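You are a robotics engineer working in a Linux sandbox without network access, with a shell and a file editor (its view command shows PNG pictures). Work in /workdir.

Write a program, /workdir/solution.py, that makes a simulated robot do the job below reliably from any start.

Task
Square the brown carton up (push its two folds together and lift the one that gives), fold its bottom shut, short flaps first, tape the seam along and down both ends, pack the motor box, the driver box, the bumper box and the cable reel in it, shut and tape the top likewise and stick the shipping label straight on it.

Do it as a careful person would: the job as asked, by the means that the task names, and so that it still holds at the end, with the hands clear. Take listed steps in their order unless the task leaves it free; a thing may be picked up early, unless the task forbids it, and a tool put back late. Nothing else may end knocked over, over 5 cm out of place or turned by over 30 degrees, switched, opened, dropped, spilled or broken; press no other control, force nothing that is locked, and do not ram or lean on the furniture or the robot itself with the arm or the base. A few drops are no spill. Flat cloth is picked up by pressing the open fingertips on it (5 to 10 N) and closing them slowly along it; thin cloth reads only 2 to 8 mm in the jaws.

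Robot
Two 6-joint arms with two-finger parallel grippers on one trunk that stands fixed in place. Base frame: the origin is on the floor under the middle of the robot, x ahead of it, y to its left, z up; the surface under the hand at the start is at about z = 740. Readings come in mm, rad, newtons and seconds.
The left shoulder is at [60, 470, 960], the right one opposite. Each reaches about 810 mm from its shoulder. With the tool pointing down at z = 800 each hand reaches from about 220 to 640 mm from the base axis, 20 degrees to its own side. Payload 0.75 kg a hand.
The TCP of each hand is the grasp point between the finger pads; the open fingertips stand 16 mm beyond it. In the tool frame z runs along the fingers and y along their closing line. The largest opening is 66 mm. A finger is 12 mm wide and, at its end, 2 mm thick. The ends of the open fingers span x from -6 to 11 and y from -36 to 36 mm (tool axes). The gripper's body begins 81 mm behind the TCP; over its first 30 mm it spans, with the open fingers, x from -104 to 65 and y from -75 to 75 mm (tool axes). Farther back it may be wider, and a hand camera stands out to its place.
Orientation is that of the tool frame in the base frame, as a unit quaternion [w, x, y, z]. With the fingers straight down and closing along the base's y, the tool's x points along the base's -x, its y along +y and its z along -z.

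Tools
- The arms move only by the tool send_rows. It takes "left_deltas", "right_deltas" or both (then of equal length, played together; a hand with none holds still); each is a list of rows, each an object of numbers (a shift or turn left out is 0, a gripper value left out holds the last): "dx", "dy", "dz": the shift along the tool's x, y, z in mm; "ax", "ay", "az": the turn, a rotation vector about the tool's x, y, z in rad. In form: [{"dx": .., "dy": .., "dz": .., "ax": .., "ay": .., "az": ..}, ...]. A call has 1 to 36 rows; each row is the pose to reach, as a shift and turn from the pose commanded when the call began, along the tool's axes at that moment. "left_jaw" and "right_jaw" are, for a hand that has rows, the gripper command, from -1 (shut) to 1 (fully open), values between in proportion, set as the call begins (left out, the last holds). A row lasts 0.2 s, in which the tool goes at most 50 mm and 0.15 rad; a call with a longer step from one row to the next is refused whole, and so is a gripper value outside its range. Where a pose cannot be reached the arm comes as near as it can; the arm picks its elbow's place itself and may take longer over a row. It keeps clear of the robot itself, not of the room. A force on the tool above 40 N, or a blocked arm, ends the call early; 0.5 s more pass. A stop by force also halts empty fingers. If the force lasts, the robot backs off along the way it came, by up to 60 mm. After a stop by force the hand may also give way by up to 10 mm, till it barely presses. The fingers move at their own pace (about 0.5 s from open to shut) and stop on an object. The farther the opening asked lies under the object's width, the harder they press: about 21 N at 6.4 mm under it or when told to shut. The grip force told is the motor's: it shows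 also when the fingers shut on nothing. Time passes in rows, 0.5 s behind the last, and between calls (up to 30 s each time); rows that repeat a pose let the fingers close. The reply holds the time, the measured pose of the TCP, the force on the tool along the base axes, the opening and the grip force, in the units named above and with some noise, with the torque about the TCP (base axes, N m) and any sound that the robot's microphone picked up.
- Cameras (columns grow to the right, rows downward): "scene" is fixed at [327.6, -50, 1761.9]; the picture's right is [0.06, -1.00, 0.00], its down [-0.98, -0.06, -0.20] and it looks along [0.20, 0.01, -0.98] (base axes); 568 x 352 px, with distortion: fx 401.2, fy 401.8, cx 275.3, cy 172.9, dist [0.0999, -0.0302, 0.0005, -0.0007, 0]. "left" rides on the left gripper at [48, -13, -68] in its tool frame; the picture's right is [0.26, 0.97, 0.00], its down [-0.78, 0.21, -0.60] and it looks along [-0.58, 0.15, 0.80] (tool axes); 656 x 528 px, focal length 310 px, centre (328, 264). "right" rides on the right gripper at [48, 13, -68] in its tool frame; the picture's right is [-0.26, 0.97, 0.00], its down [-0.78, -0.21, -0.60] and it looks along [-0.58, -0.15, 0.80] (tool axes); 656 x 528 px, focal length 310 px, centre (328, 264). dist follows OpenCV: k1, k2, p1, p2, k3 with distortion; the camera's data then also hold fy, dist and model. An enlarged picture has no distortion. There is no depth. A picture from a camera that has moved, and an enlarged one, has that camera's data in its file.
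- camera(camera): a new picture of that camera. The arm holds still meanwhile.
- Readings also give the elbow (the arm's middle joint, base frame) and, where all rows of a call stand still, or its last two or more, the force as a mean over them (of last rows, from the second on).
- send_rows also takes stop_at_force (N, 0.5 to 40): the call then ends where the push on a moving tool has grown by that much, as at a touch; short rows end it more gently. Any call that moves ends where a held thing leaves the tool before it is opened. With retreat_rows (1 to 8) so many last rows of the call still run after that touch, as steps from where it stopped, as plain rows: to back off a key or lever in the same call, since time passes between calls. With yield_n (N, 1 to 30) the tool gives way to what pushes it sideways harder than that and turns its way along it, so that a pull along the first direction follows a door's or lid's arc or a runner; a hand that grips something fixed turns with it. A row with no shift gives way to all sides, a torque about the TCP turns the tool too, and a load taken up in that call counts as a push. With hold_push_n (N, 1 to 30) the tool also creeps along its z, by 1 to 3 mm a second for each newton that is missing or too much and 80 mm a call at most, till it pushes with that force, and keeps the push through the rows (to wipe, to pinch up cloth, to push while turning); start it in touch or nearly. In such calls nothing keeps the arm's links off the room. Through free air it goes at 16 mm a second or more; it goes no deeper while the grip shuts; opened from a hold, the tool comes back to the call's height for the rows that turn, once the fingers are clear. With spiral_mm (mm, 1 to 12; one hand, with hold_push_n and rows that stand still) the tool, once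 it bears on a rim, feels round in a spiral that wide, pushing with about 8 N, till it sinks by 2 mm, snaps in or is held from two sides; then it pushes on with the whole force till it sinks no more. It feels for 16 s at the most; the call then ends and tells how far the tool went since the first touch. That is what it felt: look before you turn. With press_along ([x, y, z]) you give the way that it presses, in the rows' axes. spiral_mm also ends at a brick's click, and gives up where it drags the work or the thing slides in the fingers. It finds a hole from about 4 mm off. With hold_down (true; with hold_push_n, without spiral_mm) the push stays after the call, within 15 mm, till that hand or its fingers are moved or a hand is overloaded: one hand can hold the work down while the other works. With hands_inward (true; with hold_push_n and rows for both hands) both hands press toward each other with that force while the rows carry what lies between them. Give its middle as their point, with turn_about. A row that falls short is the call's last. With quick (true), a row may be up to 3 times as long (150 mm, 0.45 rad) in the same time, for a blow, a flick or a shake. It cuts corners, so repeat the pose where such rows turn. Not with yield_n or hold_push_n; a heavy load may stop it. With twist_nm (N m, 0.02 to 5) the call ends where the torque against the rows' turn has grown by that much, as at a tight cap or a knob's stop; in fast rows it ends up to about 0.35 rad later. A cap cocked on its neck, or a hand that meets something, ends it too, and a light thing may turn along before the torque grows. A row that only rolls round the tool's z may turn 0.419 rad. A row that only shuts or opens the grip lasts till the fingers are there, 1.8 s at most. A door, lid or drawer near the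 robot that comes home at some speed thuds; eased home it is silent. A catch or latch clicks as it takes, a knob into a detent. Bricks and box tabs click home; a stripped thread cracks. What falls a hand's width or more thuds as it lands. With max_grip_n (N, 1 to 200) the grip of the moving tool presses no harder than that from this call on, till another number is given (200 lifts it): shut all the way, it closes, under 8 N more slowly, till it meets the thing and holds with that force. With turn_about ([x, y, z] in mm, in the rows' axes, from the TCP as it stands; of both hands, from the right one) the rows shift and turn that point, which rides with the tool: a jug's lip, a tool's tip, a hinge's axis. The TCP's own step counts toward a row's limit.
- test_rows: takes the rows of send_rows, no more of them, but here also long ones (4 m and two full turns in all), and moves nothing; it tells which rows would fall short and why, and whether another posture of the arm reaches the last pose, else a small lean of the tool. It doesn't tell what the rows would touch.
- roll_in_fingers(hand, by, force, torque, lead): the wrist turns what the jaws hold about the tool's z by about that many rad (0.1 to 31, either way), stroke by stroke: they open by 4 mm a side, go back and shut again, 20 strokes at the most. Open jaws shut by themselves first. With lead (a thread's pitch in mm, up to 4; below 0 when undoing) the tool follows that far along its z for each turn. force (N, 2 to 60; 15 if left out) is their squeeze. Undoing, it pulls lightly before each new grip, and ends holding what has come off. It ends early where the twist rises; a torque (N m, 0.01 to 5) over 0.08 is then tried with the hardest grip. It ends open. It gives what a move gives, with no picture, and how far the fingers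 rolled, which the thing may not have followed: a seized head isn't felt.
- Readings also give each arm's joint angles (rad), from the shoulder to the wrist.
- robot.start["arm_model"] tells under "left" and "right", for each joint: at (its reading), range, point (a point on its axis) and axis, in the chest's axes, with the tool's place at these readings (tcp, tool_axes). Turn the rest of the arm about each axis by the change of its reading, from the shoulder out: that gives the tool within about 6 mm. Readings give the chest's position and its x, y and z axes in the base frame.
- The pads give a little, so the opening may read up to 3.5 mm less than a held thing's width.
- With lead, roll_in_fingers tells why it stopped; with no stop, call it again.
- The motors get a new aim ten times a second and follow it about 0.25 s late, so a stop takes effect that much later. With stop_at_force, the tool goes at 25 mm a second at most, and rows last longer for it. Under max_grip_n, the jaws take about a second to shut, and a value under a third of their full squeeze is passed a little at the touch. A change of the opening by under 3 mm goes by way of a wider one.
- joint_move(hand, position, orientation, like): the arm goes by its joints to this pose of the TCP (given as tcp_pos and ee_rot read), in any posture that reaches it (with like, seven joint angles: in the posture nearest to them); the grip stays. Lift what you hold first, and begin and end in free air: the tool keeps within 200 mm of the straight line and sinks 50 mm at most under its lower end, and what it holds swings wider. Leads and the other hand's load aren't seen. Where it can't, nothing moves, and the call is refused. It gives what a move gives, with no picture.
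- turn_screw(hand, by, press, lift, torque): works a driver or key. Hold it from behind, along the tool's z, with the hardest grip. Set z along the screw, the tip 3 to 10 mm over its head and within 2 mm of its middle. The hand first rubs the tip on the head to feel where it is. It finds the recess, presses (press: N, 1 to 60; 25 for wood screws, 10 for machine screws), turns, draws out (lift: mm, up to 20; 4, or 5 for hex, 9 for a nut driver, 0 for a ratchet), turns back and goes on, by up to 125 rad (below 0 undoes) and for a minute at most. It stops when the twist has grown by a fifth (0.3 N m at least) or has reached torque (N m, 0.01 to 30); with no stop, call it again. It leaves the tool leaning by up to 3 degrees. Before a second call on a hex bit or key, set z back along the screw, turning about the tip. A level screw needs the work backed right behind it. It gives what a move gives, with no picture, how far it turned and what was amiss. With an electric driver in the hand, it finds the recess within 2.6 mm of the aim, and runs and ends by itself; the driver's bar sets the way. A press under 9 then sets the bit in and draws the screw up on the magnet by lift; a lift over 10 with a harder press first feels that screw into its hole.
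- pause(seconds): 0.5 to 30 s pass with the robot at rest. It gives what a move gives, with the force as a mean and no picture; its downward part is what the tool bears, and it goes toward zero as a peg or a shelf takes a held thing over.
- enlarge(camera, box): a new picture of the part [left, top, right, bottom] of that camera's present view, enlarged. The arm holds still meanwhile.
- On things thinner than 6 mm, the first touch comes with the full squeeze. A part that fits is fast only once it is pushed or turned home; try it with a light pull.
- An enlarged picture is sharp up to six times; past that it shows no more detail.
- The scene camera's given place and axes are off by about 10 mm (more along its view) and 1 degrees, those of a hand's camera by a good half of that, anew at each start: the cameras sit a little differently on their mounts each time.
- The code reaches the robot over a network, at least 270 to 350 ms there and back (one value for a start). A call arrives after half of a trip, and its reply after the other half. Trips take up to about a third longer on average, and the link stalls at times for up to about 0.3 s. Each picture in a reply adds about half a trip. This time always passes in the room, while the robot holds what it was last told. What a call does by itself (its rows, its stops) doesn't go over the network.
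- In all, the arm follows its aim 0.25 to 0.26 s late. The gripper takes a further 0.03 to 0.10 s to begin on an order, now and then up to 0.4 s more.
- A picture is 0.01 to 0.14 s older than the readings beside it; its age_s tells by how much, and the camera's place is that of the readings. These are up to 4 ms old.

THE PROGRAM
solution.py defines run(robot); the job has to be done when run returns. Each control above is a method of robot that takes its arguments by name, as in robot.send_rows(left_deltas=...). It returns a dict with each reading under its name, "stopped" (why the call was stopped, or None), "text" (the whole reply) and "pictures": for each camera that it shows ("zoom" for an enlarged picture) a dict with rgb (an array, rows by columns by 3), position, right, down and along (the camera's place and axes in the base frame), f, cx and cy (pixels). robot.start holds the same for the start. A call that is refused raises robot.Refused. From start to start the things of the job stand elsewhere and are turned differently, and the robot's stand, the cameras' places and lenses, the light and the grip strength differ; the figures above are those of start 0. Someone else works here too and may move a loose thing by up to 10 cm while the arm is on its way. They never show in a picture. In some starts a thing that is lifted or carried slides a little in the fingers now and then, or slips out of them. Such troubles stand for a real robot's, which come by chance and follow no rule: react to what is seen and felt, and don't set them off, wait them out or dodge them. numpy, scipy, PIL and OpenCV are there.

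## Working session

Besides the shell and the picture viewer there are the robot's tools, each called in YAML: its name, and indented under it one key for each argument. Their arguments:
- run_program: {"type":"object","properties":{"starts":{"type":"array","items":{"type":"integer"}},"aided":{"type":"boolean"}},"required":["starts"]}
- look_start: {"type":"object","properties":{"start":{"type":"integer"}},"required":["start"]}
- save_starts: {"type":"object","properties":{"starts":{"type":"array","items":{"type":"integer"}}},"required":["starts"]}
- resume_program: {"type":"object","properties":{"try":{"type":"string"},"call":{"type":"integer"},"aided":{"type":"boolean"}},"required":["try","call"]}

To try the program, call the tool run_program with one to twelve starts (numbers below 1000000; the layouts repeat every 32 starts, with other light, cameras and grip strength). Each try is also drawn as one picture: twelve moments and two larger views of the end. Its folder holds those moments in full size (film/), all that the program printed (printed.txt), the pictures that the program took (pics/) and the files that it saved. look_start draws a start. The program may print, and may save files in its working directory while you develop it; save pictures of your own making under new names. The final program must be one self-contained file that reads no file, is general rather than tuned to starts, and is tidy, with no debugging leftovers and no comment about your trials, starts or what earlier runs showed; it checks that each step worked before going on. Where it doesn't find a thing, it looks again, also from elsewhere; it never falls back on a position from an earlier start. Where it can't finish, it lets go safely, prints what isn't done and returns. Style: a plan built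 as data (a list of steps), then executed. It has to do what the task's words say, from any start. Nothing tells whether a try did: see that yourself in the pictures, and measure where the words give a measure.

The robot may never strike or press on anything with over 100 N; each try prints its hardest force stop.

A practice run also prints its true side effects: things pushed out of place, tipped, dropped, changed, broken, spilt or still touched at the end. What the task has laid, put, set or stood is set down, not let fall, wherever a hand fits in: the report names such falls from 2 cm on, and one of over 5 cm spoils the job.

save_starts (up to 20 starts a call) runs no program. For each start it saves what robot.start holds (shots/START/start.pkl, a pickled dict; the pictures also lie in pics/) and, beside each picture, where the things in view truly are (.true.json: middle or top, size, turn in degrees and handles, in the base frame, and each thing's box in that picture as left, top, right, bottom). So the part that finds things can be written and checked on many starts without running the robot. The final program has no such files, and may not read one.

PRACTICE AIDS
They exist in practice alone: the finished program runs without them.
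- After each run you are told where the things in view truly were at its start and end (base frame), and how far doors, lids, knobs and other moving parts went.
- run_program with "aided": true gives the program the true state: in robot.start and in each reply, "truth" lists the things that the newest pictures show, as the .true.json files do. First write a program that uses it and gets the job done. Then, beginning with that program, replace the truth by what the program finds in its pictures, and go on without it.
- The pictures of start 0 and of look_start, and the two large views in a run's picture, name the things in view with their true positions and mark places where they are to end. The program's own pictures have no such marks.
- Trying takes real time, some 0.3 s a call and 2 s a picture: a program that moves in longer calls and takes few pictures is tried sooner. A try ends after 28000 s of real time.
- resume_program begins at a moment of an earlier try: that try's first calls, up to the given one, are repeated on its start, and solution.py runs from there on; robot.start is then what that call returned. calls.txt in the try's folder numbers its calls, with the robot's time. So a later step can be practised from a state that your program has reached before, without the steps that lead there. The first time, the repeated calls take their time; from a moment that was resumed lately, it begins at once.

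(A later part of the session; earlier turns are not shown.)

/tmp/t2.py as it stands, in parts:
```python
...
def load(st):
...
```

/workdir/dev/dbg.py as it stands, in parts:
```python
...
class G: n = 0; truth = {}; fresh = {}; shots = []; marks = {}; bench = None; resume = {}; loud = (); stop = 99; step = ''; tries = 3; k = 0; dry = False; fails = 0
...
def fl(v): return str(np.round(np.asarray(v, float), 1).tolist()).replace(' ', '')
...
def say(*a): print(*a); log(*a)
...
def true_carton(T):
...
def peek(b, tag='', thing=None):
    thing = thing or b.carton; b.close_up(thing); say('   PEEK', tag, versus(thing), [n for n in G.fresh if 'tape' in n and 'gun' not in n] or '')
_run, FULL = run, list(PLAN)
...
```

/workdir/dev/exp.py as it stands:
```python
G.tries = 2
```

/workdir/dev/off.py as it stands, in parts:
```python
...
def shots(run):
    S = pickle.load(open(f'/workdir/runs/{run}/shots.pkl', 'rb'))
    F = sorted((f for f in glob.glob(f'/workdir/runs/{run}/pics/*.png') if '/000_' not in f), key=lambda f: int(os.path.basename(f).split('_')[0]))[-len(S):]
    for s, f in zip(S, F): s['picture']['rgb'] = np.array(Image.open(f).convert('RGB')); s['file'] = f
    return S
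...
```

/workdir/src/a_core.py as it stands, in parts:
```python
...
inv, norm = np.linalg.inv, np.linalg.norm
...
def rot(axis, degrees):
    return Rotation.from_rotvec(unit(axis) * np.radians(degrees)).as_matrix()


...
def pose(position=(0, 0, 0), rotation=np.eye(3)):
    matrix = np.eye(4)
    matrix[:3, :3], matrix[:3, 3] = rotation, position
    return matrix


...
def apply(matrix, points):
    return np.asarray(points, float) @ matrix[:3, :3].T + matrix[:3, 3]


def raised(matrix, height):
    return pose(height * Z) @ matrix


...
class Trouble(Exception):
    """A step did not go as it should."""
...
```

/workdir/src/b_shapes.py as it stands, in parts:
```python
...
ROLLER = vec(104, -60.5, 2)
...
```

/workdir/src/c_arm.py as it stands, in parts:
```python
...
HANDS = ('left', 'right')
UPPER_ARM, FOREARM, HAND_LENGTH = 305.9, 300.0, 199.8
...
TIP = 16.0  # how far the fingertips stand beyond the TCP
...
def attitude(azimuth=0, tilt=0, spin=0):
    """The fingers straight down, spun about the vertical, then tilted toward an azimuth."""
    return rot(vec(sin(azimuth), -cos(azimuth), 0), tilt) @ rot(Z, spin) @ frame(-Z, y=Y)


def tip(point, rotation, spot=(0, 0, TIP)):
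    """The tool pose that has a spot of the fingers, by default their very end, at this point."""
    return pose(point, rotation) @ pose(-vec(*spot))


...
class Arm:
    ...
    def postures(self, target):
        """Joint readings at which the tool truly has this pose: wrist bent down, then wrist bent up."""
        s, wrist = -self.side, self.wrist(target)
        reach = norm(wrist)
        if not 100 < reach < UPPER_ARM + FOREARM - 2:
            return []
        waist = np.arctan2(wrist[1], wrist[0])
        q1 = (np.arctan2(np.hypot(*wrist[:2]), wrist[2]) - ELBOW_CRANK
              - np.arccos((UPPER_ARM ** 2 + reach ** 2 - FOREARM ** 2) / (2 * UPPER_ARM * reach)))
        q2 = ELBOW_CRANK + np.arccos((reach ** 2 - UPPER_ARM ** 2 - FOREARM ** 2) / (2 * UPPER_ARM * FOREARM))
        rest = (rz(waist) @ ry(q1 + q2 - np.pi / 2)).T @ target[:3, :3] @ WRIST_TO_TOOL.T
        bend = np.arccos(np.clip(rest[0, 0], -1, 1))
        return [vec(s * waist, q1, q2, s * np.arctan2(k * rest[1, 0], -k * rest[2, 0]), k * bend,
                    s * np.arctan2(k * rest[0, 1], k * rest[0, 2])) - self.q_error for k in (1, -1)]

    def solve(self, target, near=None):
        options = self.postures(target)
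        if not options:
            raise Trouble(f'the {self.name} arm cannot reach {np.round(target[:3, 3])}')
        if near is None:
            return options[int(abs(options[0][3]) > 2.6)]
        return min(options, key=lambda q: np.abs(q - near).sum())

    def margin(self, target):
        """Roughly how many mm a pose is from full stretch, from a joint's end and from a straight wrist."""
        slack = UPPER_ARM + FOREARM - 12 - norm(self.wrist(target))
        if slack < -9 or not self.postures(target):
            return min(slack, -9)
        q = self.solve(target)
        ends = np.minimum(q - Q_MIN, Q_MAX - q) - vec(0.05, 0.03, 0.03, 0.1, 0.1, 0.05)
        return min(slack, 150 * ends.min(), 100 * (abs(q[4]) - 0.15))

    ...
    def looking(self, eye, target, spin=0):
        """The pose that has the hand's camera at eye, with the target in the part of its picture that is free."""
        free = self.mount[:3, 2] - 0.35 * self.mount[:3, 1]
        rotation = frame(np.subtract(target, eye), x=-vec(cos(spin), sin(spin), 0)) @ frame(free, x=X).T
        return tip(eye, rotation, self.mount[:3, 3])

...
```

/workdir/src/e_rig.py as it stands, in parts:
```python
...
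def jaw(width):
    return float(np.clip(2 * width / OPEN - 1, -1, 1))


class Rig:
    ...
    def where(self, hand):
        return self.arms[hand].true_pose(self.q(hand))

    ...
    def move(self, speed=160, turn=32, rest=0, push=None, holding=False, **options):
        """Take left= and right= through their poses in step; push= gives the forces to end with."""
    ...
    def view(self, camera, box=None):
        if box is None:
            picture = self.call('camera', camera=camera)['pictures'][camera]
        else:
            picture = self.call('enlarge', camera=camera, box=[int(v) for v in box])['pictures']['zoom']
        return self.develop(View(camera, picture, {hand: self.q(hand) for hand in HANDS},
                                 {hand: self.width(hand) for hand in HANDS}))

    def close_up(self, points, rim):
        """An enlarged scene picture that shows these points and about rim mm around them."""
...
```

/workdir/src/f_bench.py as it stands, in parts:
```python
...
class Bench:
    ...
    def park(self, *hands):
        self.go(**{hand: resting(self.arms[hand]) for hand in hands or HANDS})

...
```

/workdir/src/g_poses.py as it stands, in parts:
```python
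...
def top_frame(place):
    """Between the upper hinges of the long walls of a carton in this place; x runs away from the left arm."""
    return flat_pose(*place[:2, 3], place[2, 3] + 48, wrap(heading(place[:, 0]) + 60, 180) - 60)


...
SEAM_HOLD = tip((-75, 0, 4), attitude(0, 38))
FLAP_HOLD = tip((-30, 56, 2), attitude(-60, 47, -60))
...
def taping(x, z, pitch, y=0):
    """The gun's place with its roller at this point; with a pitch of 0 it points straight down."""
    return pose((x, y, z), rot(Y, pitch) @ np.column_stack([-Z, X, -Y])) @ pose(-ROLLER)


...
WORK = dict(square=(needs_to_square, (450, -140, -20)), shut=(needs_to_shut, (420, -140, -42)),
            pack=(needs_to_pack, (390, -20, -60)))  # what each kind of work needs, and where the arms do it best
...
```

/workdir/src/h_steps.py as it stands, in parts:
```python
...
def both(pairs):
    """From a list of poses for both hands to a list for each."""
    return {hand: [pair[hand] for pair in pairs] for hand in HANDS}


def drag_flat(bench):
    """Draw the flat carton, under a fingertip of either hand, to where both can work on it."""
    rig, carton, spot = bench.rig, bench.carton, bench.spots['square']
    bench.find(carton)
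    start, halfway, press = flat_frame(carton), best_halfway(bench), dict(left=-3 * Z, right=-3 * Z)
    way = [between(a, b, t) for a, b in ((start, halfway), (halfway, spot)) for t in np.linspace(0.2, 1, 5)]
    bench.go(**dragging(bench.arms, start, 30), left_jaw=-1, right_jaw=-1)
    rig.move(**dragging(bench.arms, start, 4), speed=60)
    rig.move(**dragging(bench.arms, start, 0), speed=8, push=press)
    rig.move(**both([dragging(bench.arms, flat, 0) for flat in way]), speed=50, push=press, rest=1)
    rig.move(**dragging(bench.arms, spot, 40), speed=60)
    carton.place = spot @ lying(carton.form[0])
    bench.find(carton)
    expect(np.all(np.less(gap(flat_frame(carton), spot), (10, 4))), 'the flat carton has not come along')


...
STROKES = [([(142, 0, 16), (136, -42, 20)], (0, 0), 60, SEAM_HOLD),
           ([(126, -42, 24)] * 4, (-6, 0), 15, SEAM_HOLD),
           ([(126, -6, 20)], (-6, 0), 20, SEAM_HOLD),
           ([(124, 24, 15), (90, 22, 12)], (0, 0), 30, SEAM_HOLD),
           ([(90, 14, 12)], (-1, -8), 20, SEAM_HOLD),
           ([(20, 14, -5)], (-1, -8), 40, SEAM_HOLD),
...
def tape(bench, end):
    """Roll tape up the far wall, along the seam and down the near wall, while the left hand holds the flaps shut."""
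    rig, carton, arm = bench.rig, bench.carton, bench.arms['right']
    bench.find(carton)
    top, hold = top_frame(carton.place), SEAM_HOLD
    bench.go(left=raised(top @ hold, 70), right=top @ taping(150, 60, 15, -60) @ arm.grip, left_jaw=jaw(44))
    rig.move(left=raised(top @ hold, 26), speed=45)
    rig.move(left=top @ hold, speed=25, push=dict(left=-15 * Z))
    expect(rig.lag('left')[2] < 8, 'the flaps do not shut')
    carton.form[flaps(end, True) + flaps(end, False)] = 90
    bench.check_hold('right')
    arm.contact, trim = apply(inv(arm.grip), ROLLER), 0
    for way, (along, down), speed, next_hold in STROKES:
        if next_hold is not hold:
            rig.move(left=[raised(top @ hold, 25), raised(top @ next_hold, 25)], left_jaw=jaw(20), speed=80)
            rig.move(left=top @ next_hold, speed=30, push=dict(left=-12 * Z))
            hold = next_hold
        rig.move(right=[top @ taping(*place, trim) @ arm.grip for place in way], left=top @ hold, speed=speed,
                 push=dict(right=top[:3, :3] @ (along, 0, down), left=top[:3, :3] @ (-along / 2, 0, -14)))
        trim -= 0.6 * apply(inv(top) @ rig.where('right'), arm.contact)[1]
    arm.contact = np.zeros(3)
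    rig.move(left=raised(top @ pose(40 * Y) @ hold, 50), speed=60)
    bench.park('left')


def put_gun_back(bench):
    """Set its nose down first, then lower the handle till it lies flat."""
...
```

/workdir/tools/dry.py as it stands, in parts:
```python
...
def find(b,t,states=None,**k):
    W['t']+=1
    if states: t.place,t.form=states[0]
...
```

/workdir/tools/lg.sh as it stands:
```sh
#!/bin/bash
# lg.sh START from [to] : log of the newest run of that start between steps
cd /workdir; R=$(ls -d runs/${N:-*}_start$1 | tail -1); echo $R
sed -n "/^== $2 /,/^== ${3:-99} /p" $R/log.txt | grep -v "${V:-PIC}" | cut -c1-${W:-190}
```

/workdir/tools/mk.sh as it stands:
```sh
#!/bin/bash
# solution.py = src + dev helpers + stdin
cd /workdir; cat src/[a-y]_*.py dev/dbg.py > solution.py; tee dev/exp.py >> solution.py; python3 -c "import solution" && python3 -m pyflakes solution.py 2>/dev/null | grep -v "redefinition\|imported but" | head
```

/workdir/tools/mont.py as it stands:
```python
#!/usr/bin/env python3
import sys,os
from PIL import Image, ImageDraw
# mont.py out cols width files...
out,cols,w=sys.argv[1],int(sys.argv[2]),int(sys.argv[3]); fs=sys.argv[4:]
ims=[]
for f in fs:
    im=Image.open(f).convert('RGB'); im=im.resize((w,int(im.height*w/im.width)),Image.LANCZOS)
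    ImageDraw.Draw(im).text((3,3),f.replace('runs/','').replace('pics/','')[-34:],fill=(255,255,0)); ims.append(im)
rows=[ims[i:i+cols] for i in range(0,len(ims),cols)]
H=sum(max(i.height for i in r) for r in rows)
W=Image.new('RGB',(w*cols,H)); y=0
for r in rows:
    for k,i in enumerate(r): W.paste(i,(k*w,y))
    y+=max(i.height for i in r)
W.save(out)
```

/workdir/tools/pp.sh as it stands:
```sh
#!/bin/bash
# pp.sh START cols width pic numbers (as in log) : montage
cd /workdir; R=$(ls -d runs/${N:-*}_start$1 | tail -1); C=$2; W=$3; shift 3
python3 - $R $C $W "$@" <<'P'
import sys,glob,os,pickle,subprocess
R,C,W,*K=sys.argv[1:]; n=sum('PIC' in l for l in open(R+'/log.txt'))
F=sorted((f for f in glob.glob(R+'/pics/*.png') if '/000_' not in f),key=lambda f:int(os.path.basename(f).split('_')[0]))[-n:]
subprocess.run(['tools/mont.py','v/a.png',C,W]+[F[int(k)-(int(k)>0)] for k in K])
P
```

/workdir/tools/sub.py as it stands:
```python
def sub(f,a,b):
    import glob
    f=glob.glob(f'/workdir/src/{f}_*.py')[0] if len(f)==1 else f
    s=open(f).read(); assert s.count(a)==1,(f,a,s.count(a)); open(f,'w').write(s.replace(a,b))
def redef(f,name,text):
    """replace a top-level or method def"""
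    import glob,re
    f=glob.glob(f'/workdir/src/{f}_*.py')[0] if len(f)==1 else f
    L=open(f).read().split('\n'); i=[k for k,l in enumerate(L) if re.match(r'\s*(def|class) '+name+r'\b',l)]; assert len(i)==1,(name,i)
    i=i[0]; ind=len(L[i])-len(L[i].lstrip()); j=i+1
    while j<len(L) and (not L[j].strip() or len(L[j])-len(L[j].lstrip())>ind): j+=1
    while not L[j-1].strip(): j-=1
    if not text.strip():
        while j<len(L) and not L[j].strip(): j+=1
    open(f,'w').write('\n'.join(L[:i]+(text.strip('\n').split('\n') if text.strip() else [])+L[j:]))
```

View /workdir/v/a.png

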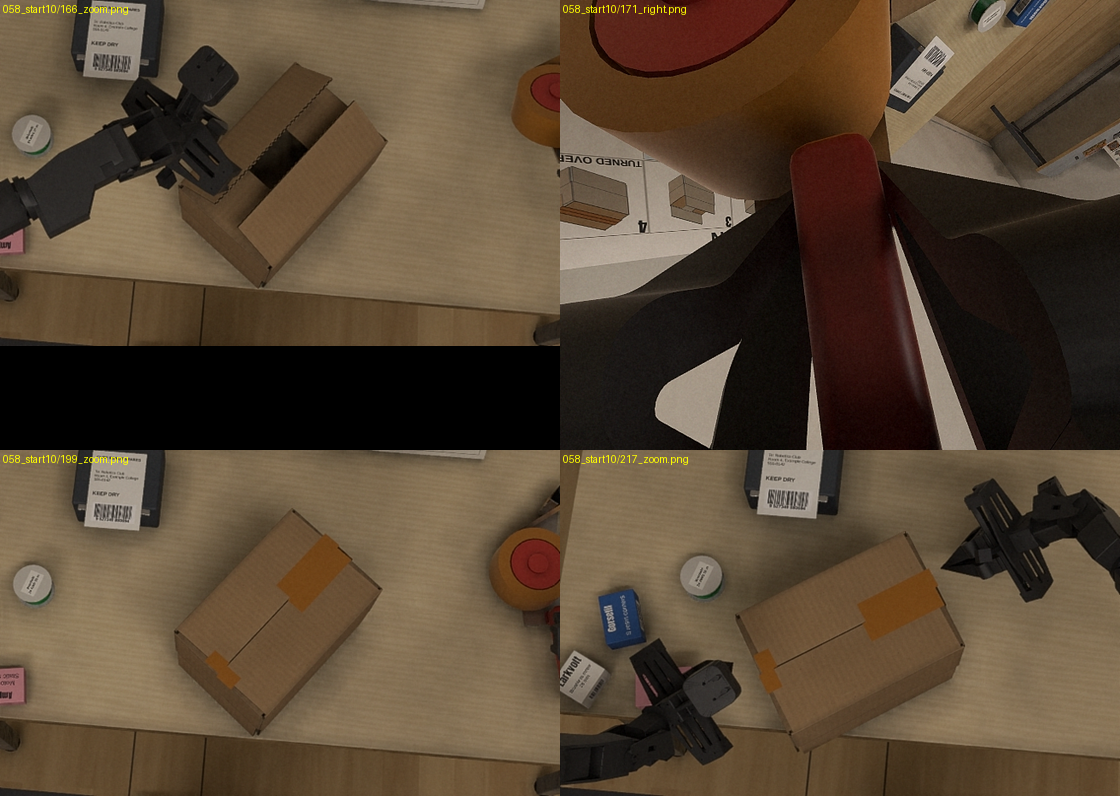

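```bash
cd /workdir; for r in 046 050; do sed -n '/^def main/,$p' runs/${r}_start10/solution.py | head -16 | cut -c1-330; grep -v '^ *$' runs/${r}_start10/printed.txt | grep -v "^   K\|   gun" | sed 's/|l p[^|]*|/|/' | cut -c1-110 | head -38; done
```

```text
def main(robot):
    b=Dev(robot,prev=('044_start10',116)); F=face(b.mem['K']); G=b.mem['G']; grip=b.mem['grip']
    V=lambda x,z: F[:3,:3]@vec(x,0,z); L=b.arms['left'].goal
    gun=lambda *a: gunpose(F,grip,*a)
    b.adopt('right'); b.jump('right',gun(150,50,15,-90))
    b.arms['right'].contact=apply(inv(grip),ROLLER); b.arms['right'].load=(3.0,apply(inv(grip),(0,-5,0)))
    b.move(right=[gun(142,0,16),gun(136,-42,20)],speed=60); roller(b,F)
    P=dict(right=V(-6,0),left=V(4,-15))
    b.move(right=gun(126,-42,24),left=L,speed=15,push=P,rest=3,tag='wall'); roller(b,F); b.view('right'); guninfo(b)
    b.move(right=gun(126,-6,20),left=L,speed=20,push=P); roller(b,F)
    b.move(right=[gun(124,24,15),gun(90,22,12)],left=L,speed=30,push=dict(left=V(0,-15))); roller(b,F)
    b.move(right=gun(90,14,12),speed=20,push=dict(right=V(-1,-8)),tag='land'); roller(b,F)
    b.move(right=gun(20,14,-5),speed=40,push=dict(right=V(-1,-8)),tag='roll'); roller(b,F); b.view('right'); guninfo(b)
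    H=F@tip((-30,56,2),hand(-60,47,-60))
    b.move(left=[raised(L,25),raised(H,25)],left_jaw=-.4,speed=80)
    b.move(left=H,speed=30,push=dict(left=V(0,-12)),tag='hop')
   roller [133.8  -0.1 -45.5] axis [  0.2 -57.3  -0. ]
   HEARD 119 rip heard: rip
[119 t=269] wall |r p[615 -260 1017] e[-5.2 2.7 -1.9] F[-2 -4 -4] w22.1
   roller [115.5  -3.5 -40.3] axis [ -0.5 -57.3   1.5]
   HEARD 121 rip, rip heard: rip, rip
   roller [113.7  -3.1  -3.7] axis [ -0.7 -57.3   1.6]
   roller [91.5 -0.3 20.6] axis [  0.1 -57.3   0.1]
   HEARD 123 rip heard: rip
[123 t=278] land |r p[563 -224 1094] e[0.5 -0.5 -0.4] F[9 1 7] w21.8
   roller [92.5 -1.4 12.9] axis [  0.9 -57.3   0.1]
   HEARD 124 rip, rip heard: rip, rip
[124 t=282] roll |r p[461 -154 1107] e[-1.3 0.3 -0.9] F[6 3 7] w21.8
   roller [19.1 -1.3 13.1] axis [  0.  -57.3   0.2]
[127 t=288] hop |l p[433 -61 928] e[-0.6 1. 2.9] F[3 -4 13] w19.9
   HEARD 128 rip, rip, rip heard: rip, rip, rip
[128 t=294] roll |r p[318 -54 1103] e[6.3 -4.6 -0.4] F[-1 -6 -1] w21.8
   roller [-88.8  -2.   14.5] axis [ -0.7 -57.3   0.4]
   HEARD 129 rip heard: rip
   roller [-133.    -3.   -11.8] axis [  0.  -57.3   0.7]
[130 t=302] near |r p[220 10 1025] e[3.9 -5.8 -1.7] F[-4 3 -2] w23.0
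   roller [-115.4   -8.3   -6.8] axis [ -1.  -57.3   1.6]
[131 t=304] down |r p[220 11 991] e[3.9 -5.4 -0.6] F[-4 4 -1] w23.0
   roller [-114.8   -6.9  -39.8] axis [ -0.3 -57.3   1.9]
   roller [-126.4   -4.3  -50.9] axis [ -0.4 -57.3   1.2]
   roller [-135.3   -1.2  -52.3] axis [  0.4 -57.3   0.2]
   roller [-140.    -0.2  -56.8] axis [  0.6 -57.3   0.2]
   HEARD 137 snap heard: snap
   roller [-151.6   -0.7  -57.4] axis [  0.6 -57.3   0.2]
def main(robot):
    b=Dev(robot,prev=('047_start10',127)); F=face(b.mem['K']); G=b.mem['G']; grip=b.mem['grip']; H=b.arms['left'].goal
    V=lambda x,z: F[:3,:3]@vec(x,0,z); gun=lambda *a: gunpose(F,grip,*a)
    for f,z,a,y in ((4,-3,-62,8),(7,0,-62,11),(7,-32,-62,11),(7,-20,-82,11),(9,-5,-82,13),(9,-32,-82,13)):
        b.move(right=gun(-126,z,a,y),left=H,speed=15,push=dict(right=V(f,0),left=V(-f/2,-12)),rest=3); roller(b,F); h=b.reading.get('heard')
        if z==-32:
            b.view('right'); guninfo(b)
            if h: break
    b.view('left')
    b.move(right=gun(-134,-48,-62),left=H,speed=30,push=dict(left=V(0,-12)))
    b.move(right=[gun(-160,-50,-30),gun(-175,0,-20),gun(-175,50,-15),gun(-100,70,0,-150)],speed=80)
    b.move(left=raised(H,60),speed=60)
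    b.travel(left=aim(b,'left',apply(F,(-260,70,90)),apply(F,(-114,0,10)))); b.hlook('left',apply(F,(-114,0,-20)),160)
    R=b.arms['right']; R.contact=np.zeros(3)
    nose=vec(117,0,-29); down=G@pose(grip[:3,3],frame(lean(0,25),y=-Y))
    def lay(t): return pose(apply(G,nose+rot(Y,t)@(grip[:3,3]-nose)),down[:3,:3])
   HEARD 128 rip heard: rip
   roller [-122.8   -0.5   -2. ] axis [  0.  -57.3   1.8]
   roller [-114.8    3.3    5.5] axis [ -0.5 -57.3   2.2]
   HEARD 130 rip, rip heard: rip, rip
   roller [-114.3    4.   -27.1] axis [ -0.7 -57.3   2. ]
   HEARD 134 snap heard: snap
[141 t=336] laid |r p[472 -534 771] e[4.5 -1.4 9.1] F[-9 2 19] w21.8
{'name': 'red tape gun', 'centre': [515.0, -515.0, 769.0], 'size': [307.0, 125.0, 58.0], 'yaw': 5.0, 'tilt': 0
[147 t=350] out |r p[535 -212 860] e[-1.5 1.1 -0.4] F[-12 -4 0] w66.1
[148 t=352] squeeze |r p[531 -213 863] e[0.9 -4.2 2.1] F[24 -2 0] w66.1
[150 t=354] up |r p[531 -213 874] e[1.5 -4. 8.2] F[5 -9 -2] w66.1
[152 t=356] up |r p[531 -213 875] e[1.3 -4.1 2.3] F[14 -4 -3] w66.1
[154 t=358] up |r p[532 -212 892] e[1.8 -3.5 6.8] F[5 -8 -4] w66.1
[156 t=361] up |r p[484 -253 916] e[0.5 -3. 0.3] F[13 -8 -1] w66.1
[158 t=364] roll |r p[480 -254 912] e[-2.5 3.9 7.3] F[-2 -7 7] w65.2
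[160 t=368] roll |r p[487 -246 902] e[-3.5 7.4 -3.1] F[-7 -7 1] w66.1
[162 t=372] roll |r p[479 -245 916] e[-4.4 4.4 0.7] F[11 -4 0] w66.1
```

```bash
cd /workdir
python3 - <<'E'
exec(open('tools/sub.py').read())
sub('h',"(10, 4))), 'the flat","(18, 5))), 'the flat")
sub('c','''        if not 100 < reach < UPPER_ARM + FOREARM - 2:
            return []
''','')
sub('c','''        reach = norm(wrist)
''','''        reach = np.clip(norm(wrist), 100, UPPER_ARM + FOREARM - 2)
''')
sub('c','''        if not options:
            raise Trouble(f'the {self.name} arm cannot reach {np.round(target[:3, 3])}')
''','')
sub('c','''        if slack < -9 or not self.postures(target):
            return min(slack, -9)
''','')
sub('c','"""Joint readings at which the tool truly has this pose: wrist bent down, then wrist bent up."""','"""Joint readings at which the tool truly has this pose, as far as the arm reaches: wrist bent down, then up."""')
sub('h',"taping(150, 60, 15, -60)","taping(140, 45, 10, -70)")
E
cat >> dev/dbg.py <<'E'
def true_roller(b):
    b.rig.close_up(np.array([b.carton.middle, b.rig.where('right')[:3, 3]]), 250); T = dict(G.fresh)
    if 'red tape gun' not in T: b.rig.view('right'); T.update(G.fresh)
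    K = true_carton(T)[0]; g = T['red tape gun']
    if K is not None: G.top = top_frame(K)
    c, h = (apply(inv(G.top), p)[1] for p in (g['centre'], g['handles'][0]))
    return f"true y {c + 1.5 * (c - h):.1f} (c {c:.1f}) read {fl(apply(inv(G.top) @ b.rig.where('right') @ inv(b.arms['right'].grip), ROLLER))} top {fl(G.top[:2, 3])}"
E
tools/mk.sh <<'E'
G.tries = 1
G.resume = {10: ('058', 9)}
def xtape(b, end):
    rig, carton, arm = b.rig, b.carton, b.arms['right']
    top, hold = top_frame(carton.place), SEAM_HOLD
    b.go(left=raised(top @ hold, 70), right=top @ taping(140, 45, 10, -70) @ arm.grip, left_jaw=jaw(44))
    rig.move(left=raised(top @ hold, 26), speed=45); peek(b)
    rig.move(left=top @ hold, speed=25, push=dict(left=-15 * Z))
    carton.form[1:5] = 90; b.find(carton); top0, top = top, top_frame(carton.place); say('moved', fl((inv(top0) @ top)[:3, 3]))
    arm.contact = apply(inv(arm.grip), ROLLER)
    def go(way, f=(0, 0), y=0, speed=25):
        rig.move(right=[top @ taping(*p, y) @ arm.grip for p in way], left=b.arms['left'].goal, speed=speed, push=dict(right=top[:3, :3] @ (f[0], 0, f[1]), left=top[:3, :3] @ (-f[0] / 2, 0, -14)))
        return rig.reading.get('heard') or ''
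    go([(140, 20, 16)], speed=60); rig.view('left'); say(true_roller(b))
    for x, ys in ((95, np.arange(-15, 1, 1.5)), (55, np.arange(15, -1, -1.5))):
        go([(x, 24, 10)], y=ys[0], speed=50)
        for y in ys:
            h = go([(x, 14, 10), (x, 14, 10), (x - 12, 14, 10), (x, 14, 10)], (0, -8), y)
            if 'rip' in h: say('lateral', y, h, true_roller(b)); break
    rig.view('left')
    say(go([(55, 24, 10), (15, 24, 0)]))
    for f in (-1, 0, 1, 2, 3, 4, 5, 6, 8):
        h = go([(15, 14, 0), (15, 14, 0), (3, 14, 0), (15, 14, 0)], (0, -f))
        if 'rip' in h: say('force', f, h, true_roller(b)); break
    say('reroll back', go([(95, 14, 10)], (0, -8)), true_roller(b)); say('reroll', go([(15, 14, 0)], (0, -8)))
    rig.move(left=[raised(top @ hold, 25), raised(top @ FLAP_HOLD, 25)], left_jaw=jaw(20), speed=80)
    rig.move(left=raised(top @ FLAP_HOLD, 5), speed=30, push=dict(left=-12 * Z)); say('hop', true_roller(b))
    for x in (-10, -35, -60, -85, -104): say(x, go([(x, 14, x / 4)], (0, -8)), fl(apply(inv(top) @ rig.where('right'), arm.contact)))
    say(true_roller(b))
    for way, f, speed, _ in STROKES[8:]:
        say(way[-1], go(way, f, 3, speed), true_roller(b) if f[0] else '')
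    go([(-100, 60, -15), (140, 40, 10)], speed=100)
    for way, f, speed, _ in STROKES[:4]:
        say(way[-1], go(way, f, 2, speed), true_roller(b) if f[0] else '')
    say(go([(90, 70, 10)], speed=60)); arm.contact = np.zeros(3)
    rig.move(left=raised(top @ pose(40 * Y) @ FLAP_HOLD, 50), speed=60); b.park('left'); put_gun_back(b)
    b.go(left=b.arms['left'].looking(apply(top, (-220, 50, 100)), apply(top, (-114, 0, -20)), -40), right=arm.looking(apply(top, (200, -130, 80)), apply(top, (114, 0, -20)), 80)); rig.view('left'); rig.view('right')
    b.find(carton); level = top_frame(carton.place) @ pose(-172 * Z)
    def piv(y, z, out, spin, tilt=42):
        axle = level @ pose((0, y, z))
        return dict(left=axle @ tip(-(114 + out) * X, rot(X, 27) @ attitude(0, tilt) @ rot(Z, spin), (-2, 0, TIP)), right=axle @ tip((114 + out) * X, rot(X, 20) @ attitude(180, tilt) @ rot(Z, spin), (9, 0, TIP)))
    b.go(**piv(-14, 106, 22, -13), left_jaw=-1, right_jaw=-1)
    for spin, f in ((-13, 8), (-13, 5), (-28, 8), (20, 8)):
        push = dict(left=f * level[:3, 0], right=-f * level[:3, 0]); o = ''
        for y in (-8, -14, -20, -28, -38):
            rig.move(**both([piv(y, 86, 10, spin), piv(y, 86, 1, spin)]), speed=40)
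            rig.move(**both([piv(y, 86, 0, spin)] * 4 + [piv(y, 100, 0, spin)]), speed=30, push=push); b.close_up(carton); K = true_carton(G.fresh)[0]
            a = np.degrees(np.arcsin(-K[:3, 2] @ level[:3, 1])); o += f' y{y}: {a:.1f} z{K[2, 3]:.0f};'
            rig.move(**piv(y, 86, 0, spin), speed=30, push=push); rig.move(**both([piv(y, 86, 1, spin)] * 3 + [piv(y, 86, 10, spin)]), speed=40)
            if a > 5: break
        say(spin, f, o); b.find(carton); level = top_frame(carton.place) @ pose(-172 * Z)
FULL[9] = ('x', xtape, -1); G.stop = 10
E
```

```text
(no output)
```

resume_program:
  try: "058_start10"
  call: 132
  aided: true

```text
start 10: the program ran to its end; ended at 474 s after 63 calls; force stops 0; side effects: spares gun is still touched; picture: runs/059_start10/film.png
truly, at the start (base frame, mm): brown carton middle [470.0, -125.0, 742.0], turned -90.0 degrees; motor box middle [311.0, 81.0, 759.0], turned -171.0 degrees; brown carton inside top [428.0, -125.0, 818.0], turned -90.0 degrees; driver box middle [320.0, 238.0, 751.0], turned 98.0 degrees; bumper box middle [414.0, 36.0, 756.0], turned -30.0 degrees; cable reel middle [467.0, 207.0, 757.0], turned -19.0 degrees; shipping label middle [600.0, 100.0, 815.0], turned -90.0 degrees; brown carton left bottom flap middle [388.0, -90.0, 748.0], turned to 0.0 degrees (shut 90.0, open 0.0); brown carton front bottom flap middle [384.0, -125.0, 742.0], turned to 0.0 degrees (shut 90.0, open 0.0); brown carton back bottom flap middle [384.0, -275.0, 751.0], turned to 0.0 degrees (shut 90.0, open 0.0); brown carton left wall middle [470.0, -90.0, 748.0], turned to 2.0 degrees (shut 90.0, open 0.0); brown carton back wall middle [470.0, -275.0, 751.0], turned to 178.0 degrees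 (shut 90.0, open 0.0); label feeder middle [626.0, 100.0, 777.0], turned -90.0 degrees; brown carton left top flap middle [552.0, -90.0, 748.0], turned to 0.0 degrees (shut 90.0, open 0.0); brown carton front top flap middle [556.0, -125.0, 742.0], turned to 0.0 degrees (shut 90.0, open 0.0); brown carton back top flap middle [556.0, -275.0, 751.0], turned to 0.0 degrees (shut 90.0, open 0.0)
truly, at the end (base frame, mm): brown carton middle [535.0, -104.0, 864.0], turned 88.0 degrees; motor box middle [320.0, 345.0, 759.0], turned -26.0 degrees; brown carton inside top [458.0, -101.0, 906.0], turned 88.0 degrees; driver box middle [320.0, 238.0, 751.0], turned 98.0 degrees; bumper box middle [404.0, 305.0, 756.0], turned 18.0 degrees; cable reel middle [467.0, 207.0, 757.0], turned -19.0 degrees; shipping label middle [600.0, 100.0, 815.0], turned -90.0 degrees; red tape gun middle [216.0, -593.0, 1041.0], turned 180.0 degrees
truly, parts that move: brown carton left bottom flap turns from 90 (shut) to 0 (open) degrees: 0 at the start, 0 to 149.2 on the way, 89.3 at the end; brown carton front bottom flap turns from 90 (shut) to 0 (open) degrees: 0 at the start, -0.1 to 84.4 on the way, 37.5 at the end; brown carton back bottom flap turns from 90 (shut) to 0 (open) degrees: 0 at the start, -4.3 to 90.3 on the way, 43.1 at the end; brown carton left wall turns from 90 (shut) to 0 (open) degrees: 2 at the start, 2 to 135 on the way, 89.5 at the end; brown carton back wall turns from 90 (shut) to 0 (open) degrees: 178 at the start, 45 to 178 on the way, 90.5 at the end; brown carton left top flap turns from 90 (shut) to 0 (open) degrees: 0 at the start, 0 to 0 on the way, 0 at the end; brown carton front top flap turns from 90 (shut) to 0 (open) degrees: 0 at the start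, -2.6 to 3.9 on the way, 3.9 at the end; brown carton back top flap turns from 90 (shut) to 0 (open) degrees: 0 at the start, 0 to 18 on the way, 7.6 at the end
```

```bash
cd /workdir; W=170 tools/lg.sh 10 9 | sed 's/brown carton //' | head -24; tail -22 runs/059_start10/printed.txt | cut -c1-200 | grep -v '^ *$'; tools/pp.sh 10 3 400 1 2 3 4 5 6
```

```text
runs/059_start10
== 9 x call 132 t=321
  [134 t=331] xtape:1747 |l [342,-95,998] e[-3.8,-4.8,-0.6] F[0,-1,2] w44 |r [536,-319,1126] e[1.4,1.2,-2.3] F[4,0,-1] w22
  [135 t=333] xtape:1748 |l [341,-94,961] e[-5.0,-4.3,6.4] F[0,-1,5] w44
   PEEK  [413,-142,864] h-38 [90,90,52,88,48,1,2,0,2] ERR [-7.5,-10.2,-0.0] 0.8deg z[-0.0,0.0,-1.0] true [89,89,53,91,61,-99,1,-99,3] 
  [137 t=335] xtape:1749 |l [338,-94,938] e[-8.4,-3.8,9.8] F[-1,-3,23] w46
   SEEN scene 0.75 [423,-128,864] h-43 [88,90,93,90,88,1,2,0,2] ERR [-1.3,-3.7,-0.5] 0.5deg z[0.0,0.0,-1.0] true [89,89,68,91,48,-99,4,-99,-99]
moved [-1.1,17.1,0.0]
  [139 t=338] xtape:1755 |l [336,-95,938] e[-9.5,-4.8,9.2] F[-1,-1,22] w46 |r [591,-276,1094] e[2.2,0.6,-1.1] F[-11,-2,-9] w22
true y 1.6 (c 1.1) read [143.1,-0.3,17.8] top [423.4,-124.7]
  [142 t=341] xtape:1757 |l [336,-95,939] e[-9.6,-4.6,10.1] F[-2,0,22] w47 |r [540,-256,1108] e[7.5,-11.2,0.7] F[12,0,-1] w22
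  [143 t=344] xtape:1759 |l [337,-94,939] e[-8.5,-4.3,10.2] F[-1,-1,21] w47 |r [537,-254,1093] e[4.3,-9.4,-4.3] F[-6,-4,-1] w22
  [144 t=346] xtape:1759 |l [337,-94,939] e[-8.5,-4.3,10.2] F[-1,-1,21] w47 |r [537,-254,1093] e[3.9,-10.4,-4.3] F[-5,-4,-1] w22
  [145 t=349] xtape:1759 |l [337,-94,939] e[-8.5,-4.3,10.2] F[-2,2,20] w47 |r [539,-252,1093] e[4.4,-9.5,-4.6] F[-5,-3,-1] w22
  [146 t=352] xtape:1759 |l [338,-94,939] e[-8.2,-4.2,10.3] F[-2,3,20] w47 |r [540,-252,1092] e[4.6,-10.1,-5.1] F[-6,-4,-2] w22
  [147 t=354] xtape:1759 |l [338,-94,939] e[-8.2,-4.0,10.2] F[-2,2,20] w47 |r [540,-250,1091] e[3.3,-9.0,-5.8] F[-5,-4,-2] w22
  [148 t=357] xtape:1759 |l [338,-94,938] e[-8.2,-4.0,8.9] F[-2,3,20] w47 |r [541,-249,1091] e[3.3,-9.1,-6.0] F[-5,-4,-2] w22
  [149 t=359] xtape:1759 |l [338,-94,938] e[-8.2,-4.0,8.9] F[-2,3,21] w47 |r [542,-247,1092] e[3.7,-8.7,-5.7] F[-5,-3,-2] w22
  [150 t=361] xtape:1759 |l [338,-94,938] e[-8.2,-4.0,8.9] F[-2,2,20] w47 |r [544,-247,1091] e[4.6,-9.5,-6.2] F[-6,-4,-2] w22
  [151 t=364] xtape:1759 |l [338,-94,938] e[-8.2,-4.0,8.9] F[-2,2,20] w47 |r [545,-246,1091] e[4.3,-9.3,-6.4] F[-6,-4,-3] w22
  [152 t=366] xtape:1759 |l [337,-94,938] e[-9.4,-4.5,8.9] F[-2,3,20] w47 |r [545,-246,1089] e[3.8,-11.0,-7.8] F[-5,-3,-3] w22
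   HEARD 153 rip
  [153 t=369] xtape:1759 |l [337,-94,937] e[-9.4,-4.2,8.8] F[-2,2,21] w47 |r [546,-245,1084] e[3.0,-10.7,-13.4] F[-7,-3,-8] w22
lateral 0.0 rip true y -13.3 (c -8.5) read [117.3,-15.3,-1.4] top [419.7,-121.8]
== 9 x call 132 t=321
   PEEK  brown carton [413,-142,864] h-38 [90,90,52,88,48,1,2,0,2] ERR [-7.5,-10.2,-0.0] 0.8deg z[-0.0,0.0,-1.0] true [89,89,53,91,61,-99,1,-99,3] 
moved [-1.1,17.1,0.0]
true y 1.6 (c 1.1) read [143.1,-0.3,17.8] top [423.4,-124.7]
lateral 0.0 rip true y -13.3 (c -8.5) read [117.3,-15.3,-1.4] top [419.7,-121.8]
reroll back  true y -12.3 (c -13.7) read [108.2,-14.7,8.4] top [406.6,-112.5]
reroll 
   STOPPED 181 xtape:1767 stopped in row 7 (left hand): the held thing left the tool; the commanded pose is now the measured one
hop true y 12.3 (c -0.4) read [125.9,-29.2,-6.1] top [480.9,-68.5]
-10  [68.0,-20.4,-16.4]
-35  [55.0,-21.1,-17.3]
-60  [49.2,-20.2,-13.6]
-85  [42.4,-13.2,-7.3]
-104  [25.7,-7.8,-1.9]
true y 8.2 (c -42.4) read [70.2,-27.4,-3.0] top [460.0,-79.5]
   STOPPED 191 xtape:1772 stopped in row 28 (right hand): the arm was blocked; the commanded pose is now the measured one
Could not x: a move was stopped: stopped in row 28 (right hand): the arm was blocked; the commanded pose is now the measured one
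stopped at 9 call 195
```

View /workdir/v/a.png

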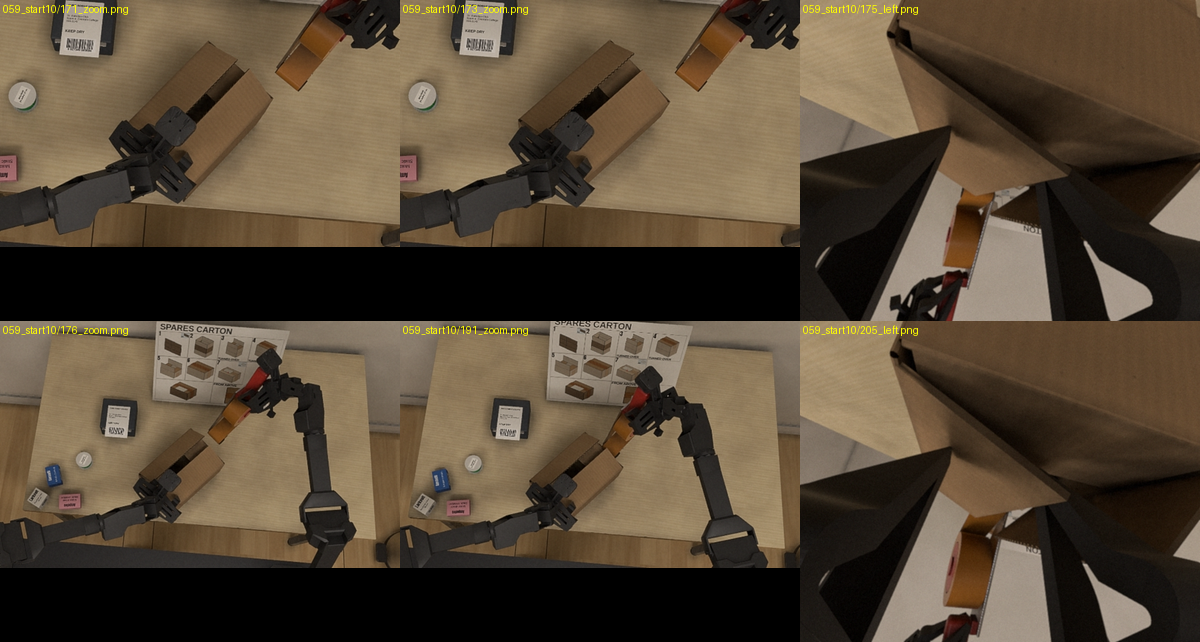

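```bash
cd /workdir; cat > /tmp/t.py <<'E'
exec(open('/workdir/dev/off.py').read())
for st in (0,7,10):
  for h in HANDS:
    R=[];seen=set()
    for run in glob.glob(f'runs/05[68]_start{st}'):
        for s in pickle.load(open(run+'/shots.pkl','rb')):
            d=pickle.loads(s['state']); a=d['arms'][h]; k=(run,tuple(a['q_goal'].round(3)))
            if k in seen or norm(a['push']) or a['thing']: continue
            seen.add(k); R.append((np.delete(s['reading'][h+'_joint angles'],2)-a['q_goal'],a['rub']))
    R=np.array(R); o=f'{st} {h[0]} n{len(R)}'
    for j in range(6):
        A=np.column_stack([R[:,1,j],np.ones(len(R))]); c=np.linalg.lstsq(A,R[:,0,j]*1000,rcond=None)[0]; o+=f' | {c[0]:5.1f} {c[1]:5.1f} s{np.std(R[:,0,j]*1000-A@c):.1f}'
    print(o)
    if st==10: print(' '.join(f'{r[1,0]:+.0f}:{r[0,0]*1000:.0f}' for r in R))
E
python3 /tmp/t.py
```

```text
0 l n27 |   1.2   1.1 s3.6 |   2.9  -2.2 s2.9 |   2.1  -0.1 s3.9 |   2.5  -2.1 s5.6 |   1.6  -1.2 s3.5 |   1.5   1.2 s6.6
0 r n25 |   1.4   0.1 s3.4 |   1.5  -1.4 s3.0 |   2.1  -0.6 s2.9 |   3.0  -1.0 s4.5 |   2.3   0.4 s3.0 |   2.0   1.9 s5.8
7 l n11 |   2.1   2.3 s4.6 |   1.9  -3.2 s2.4 |   2.8   0.1 s5.3 |   6.1   0.6 s3.7 |   2.0  -1.0 s3.3 |  -0.5   0.5 s5.6
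7 r n9 |  -0.0   1.2 s3.2 |   0.6  -1.5 s3.3 |   1.1   2.2 s4.2 |   2.4  -2.6 s2.6 |   2.2  -1.8 s6.2 |   2.4   0.6 s3.0
10 l n27 |   3.4   0.2 s3.4 |   3.3  -2.0 s3.8 |   2.7  -0.8 s4.3 |   1.6  -3.3 s6.4 |   2.8  -0.7 s3.6 |   5.5   1.5 s7.3
-1:5 +1:2 -1:-2 +1:6 -1:-5 +1:3 -1:-2 +1:-1 -1:-6 +1:10 -1:-6 +1:1 -1:-3 -1:-2 -1:1 +1:2 -1:-2 +1:6 -1:-5 +1:1 -1:-2 +1:2 -1:-9 +1:11 -1:-5 +1:3 +1:0
10 r n28 |  -0.2  -0.1 s2.7 |   1.1  -0.8 s3.1 |   0.9  -0.8 s4.3 |   2.7   0.1 s3.9 |   2.3  -0.7 s4.1 |  -0.5  -0.3 s4.5
-1:5 +1:-1 +1:-3 -1:-3 +1:1 +1:1 -1:-1 -1:5 -1:-2 -1:2 +1:3 +1:1 -1:2 -1:1 -1:-4 -1:-3 -1:1 -1:5 +1:2 +1:-5 -1:-5 +1:-3 +1:1 -1:-1 -1:2 -1:-1 -1:1 -1:-0
```

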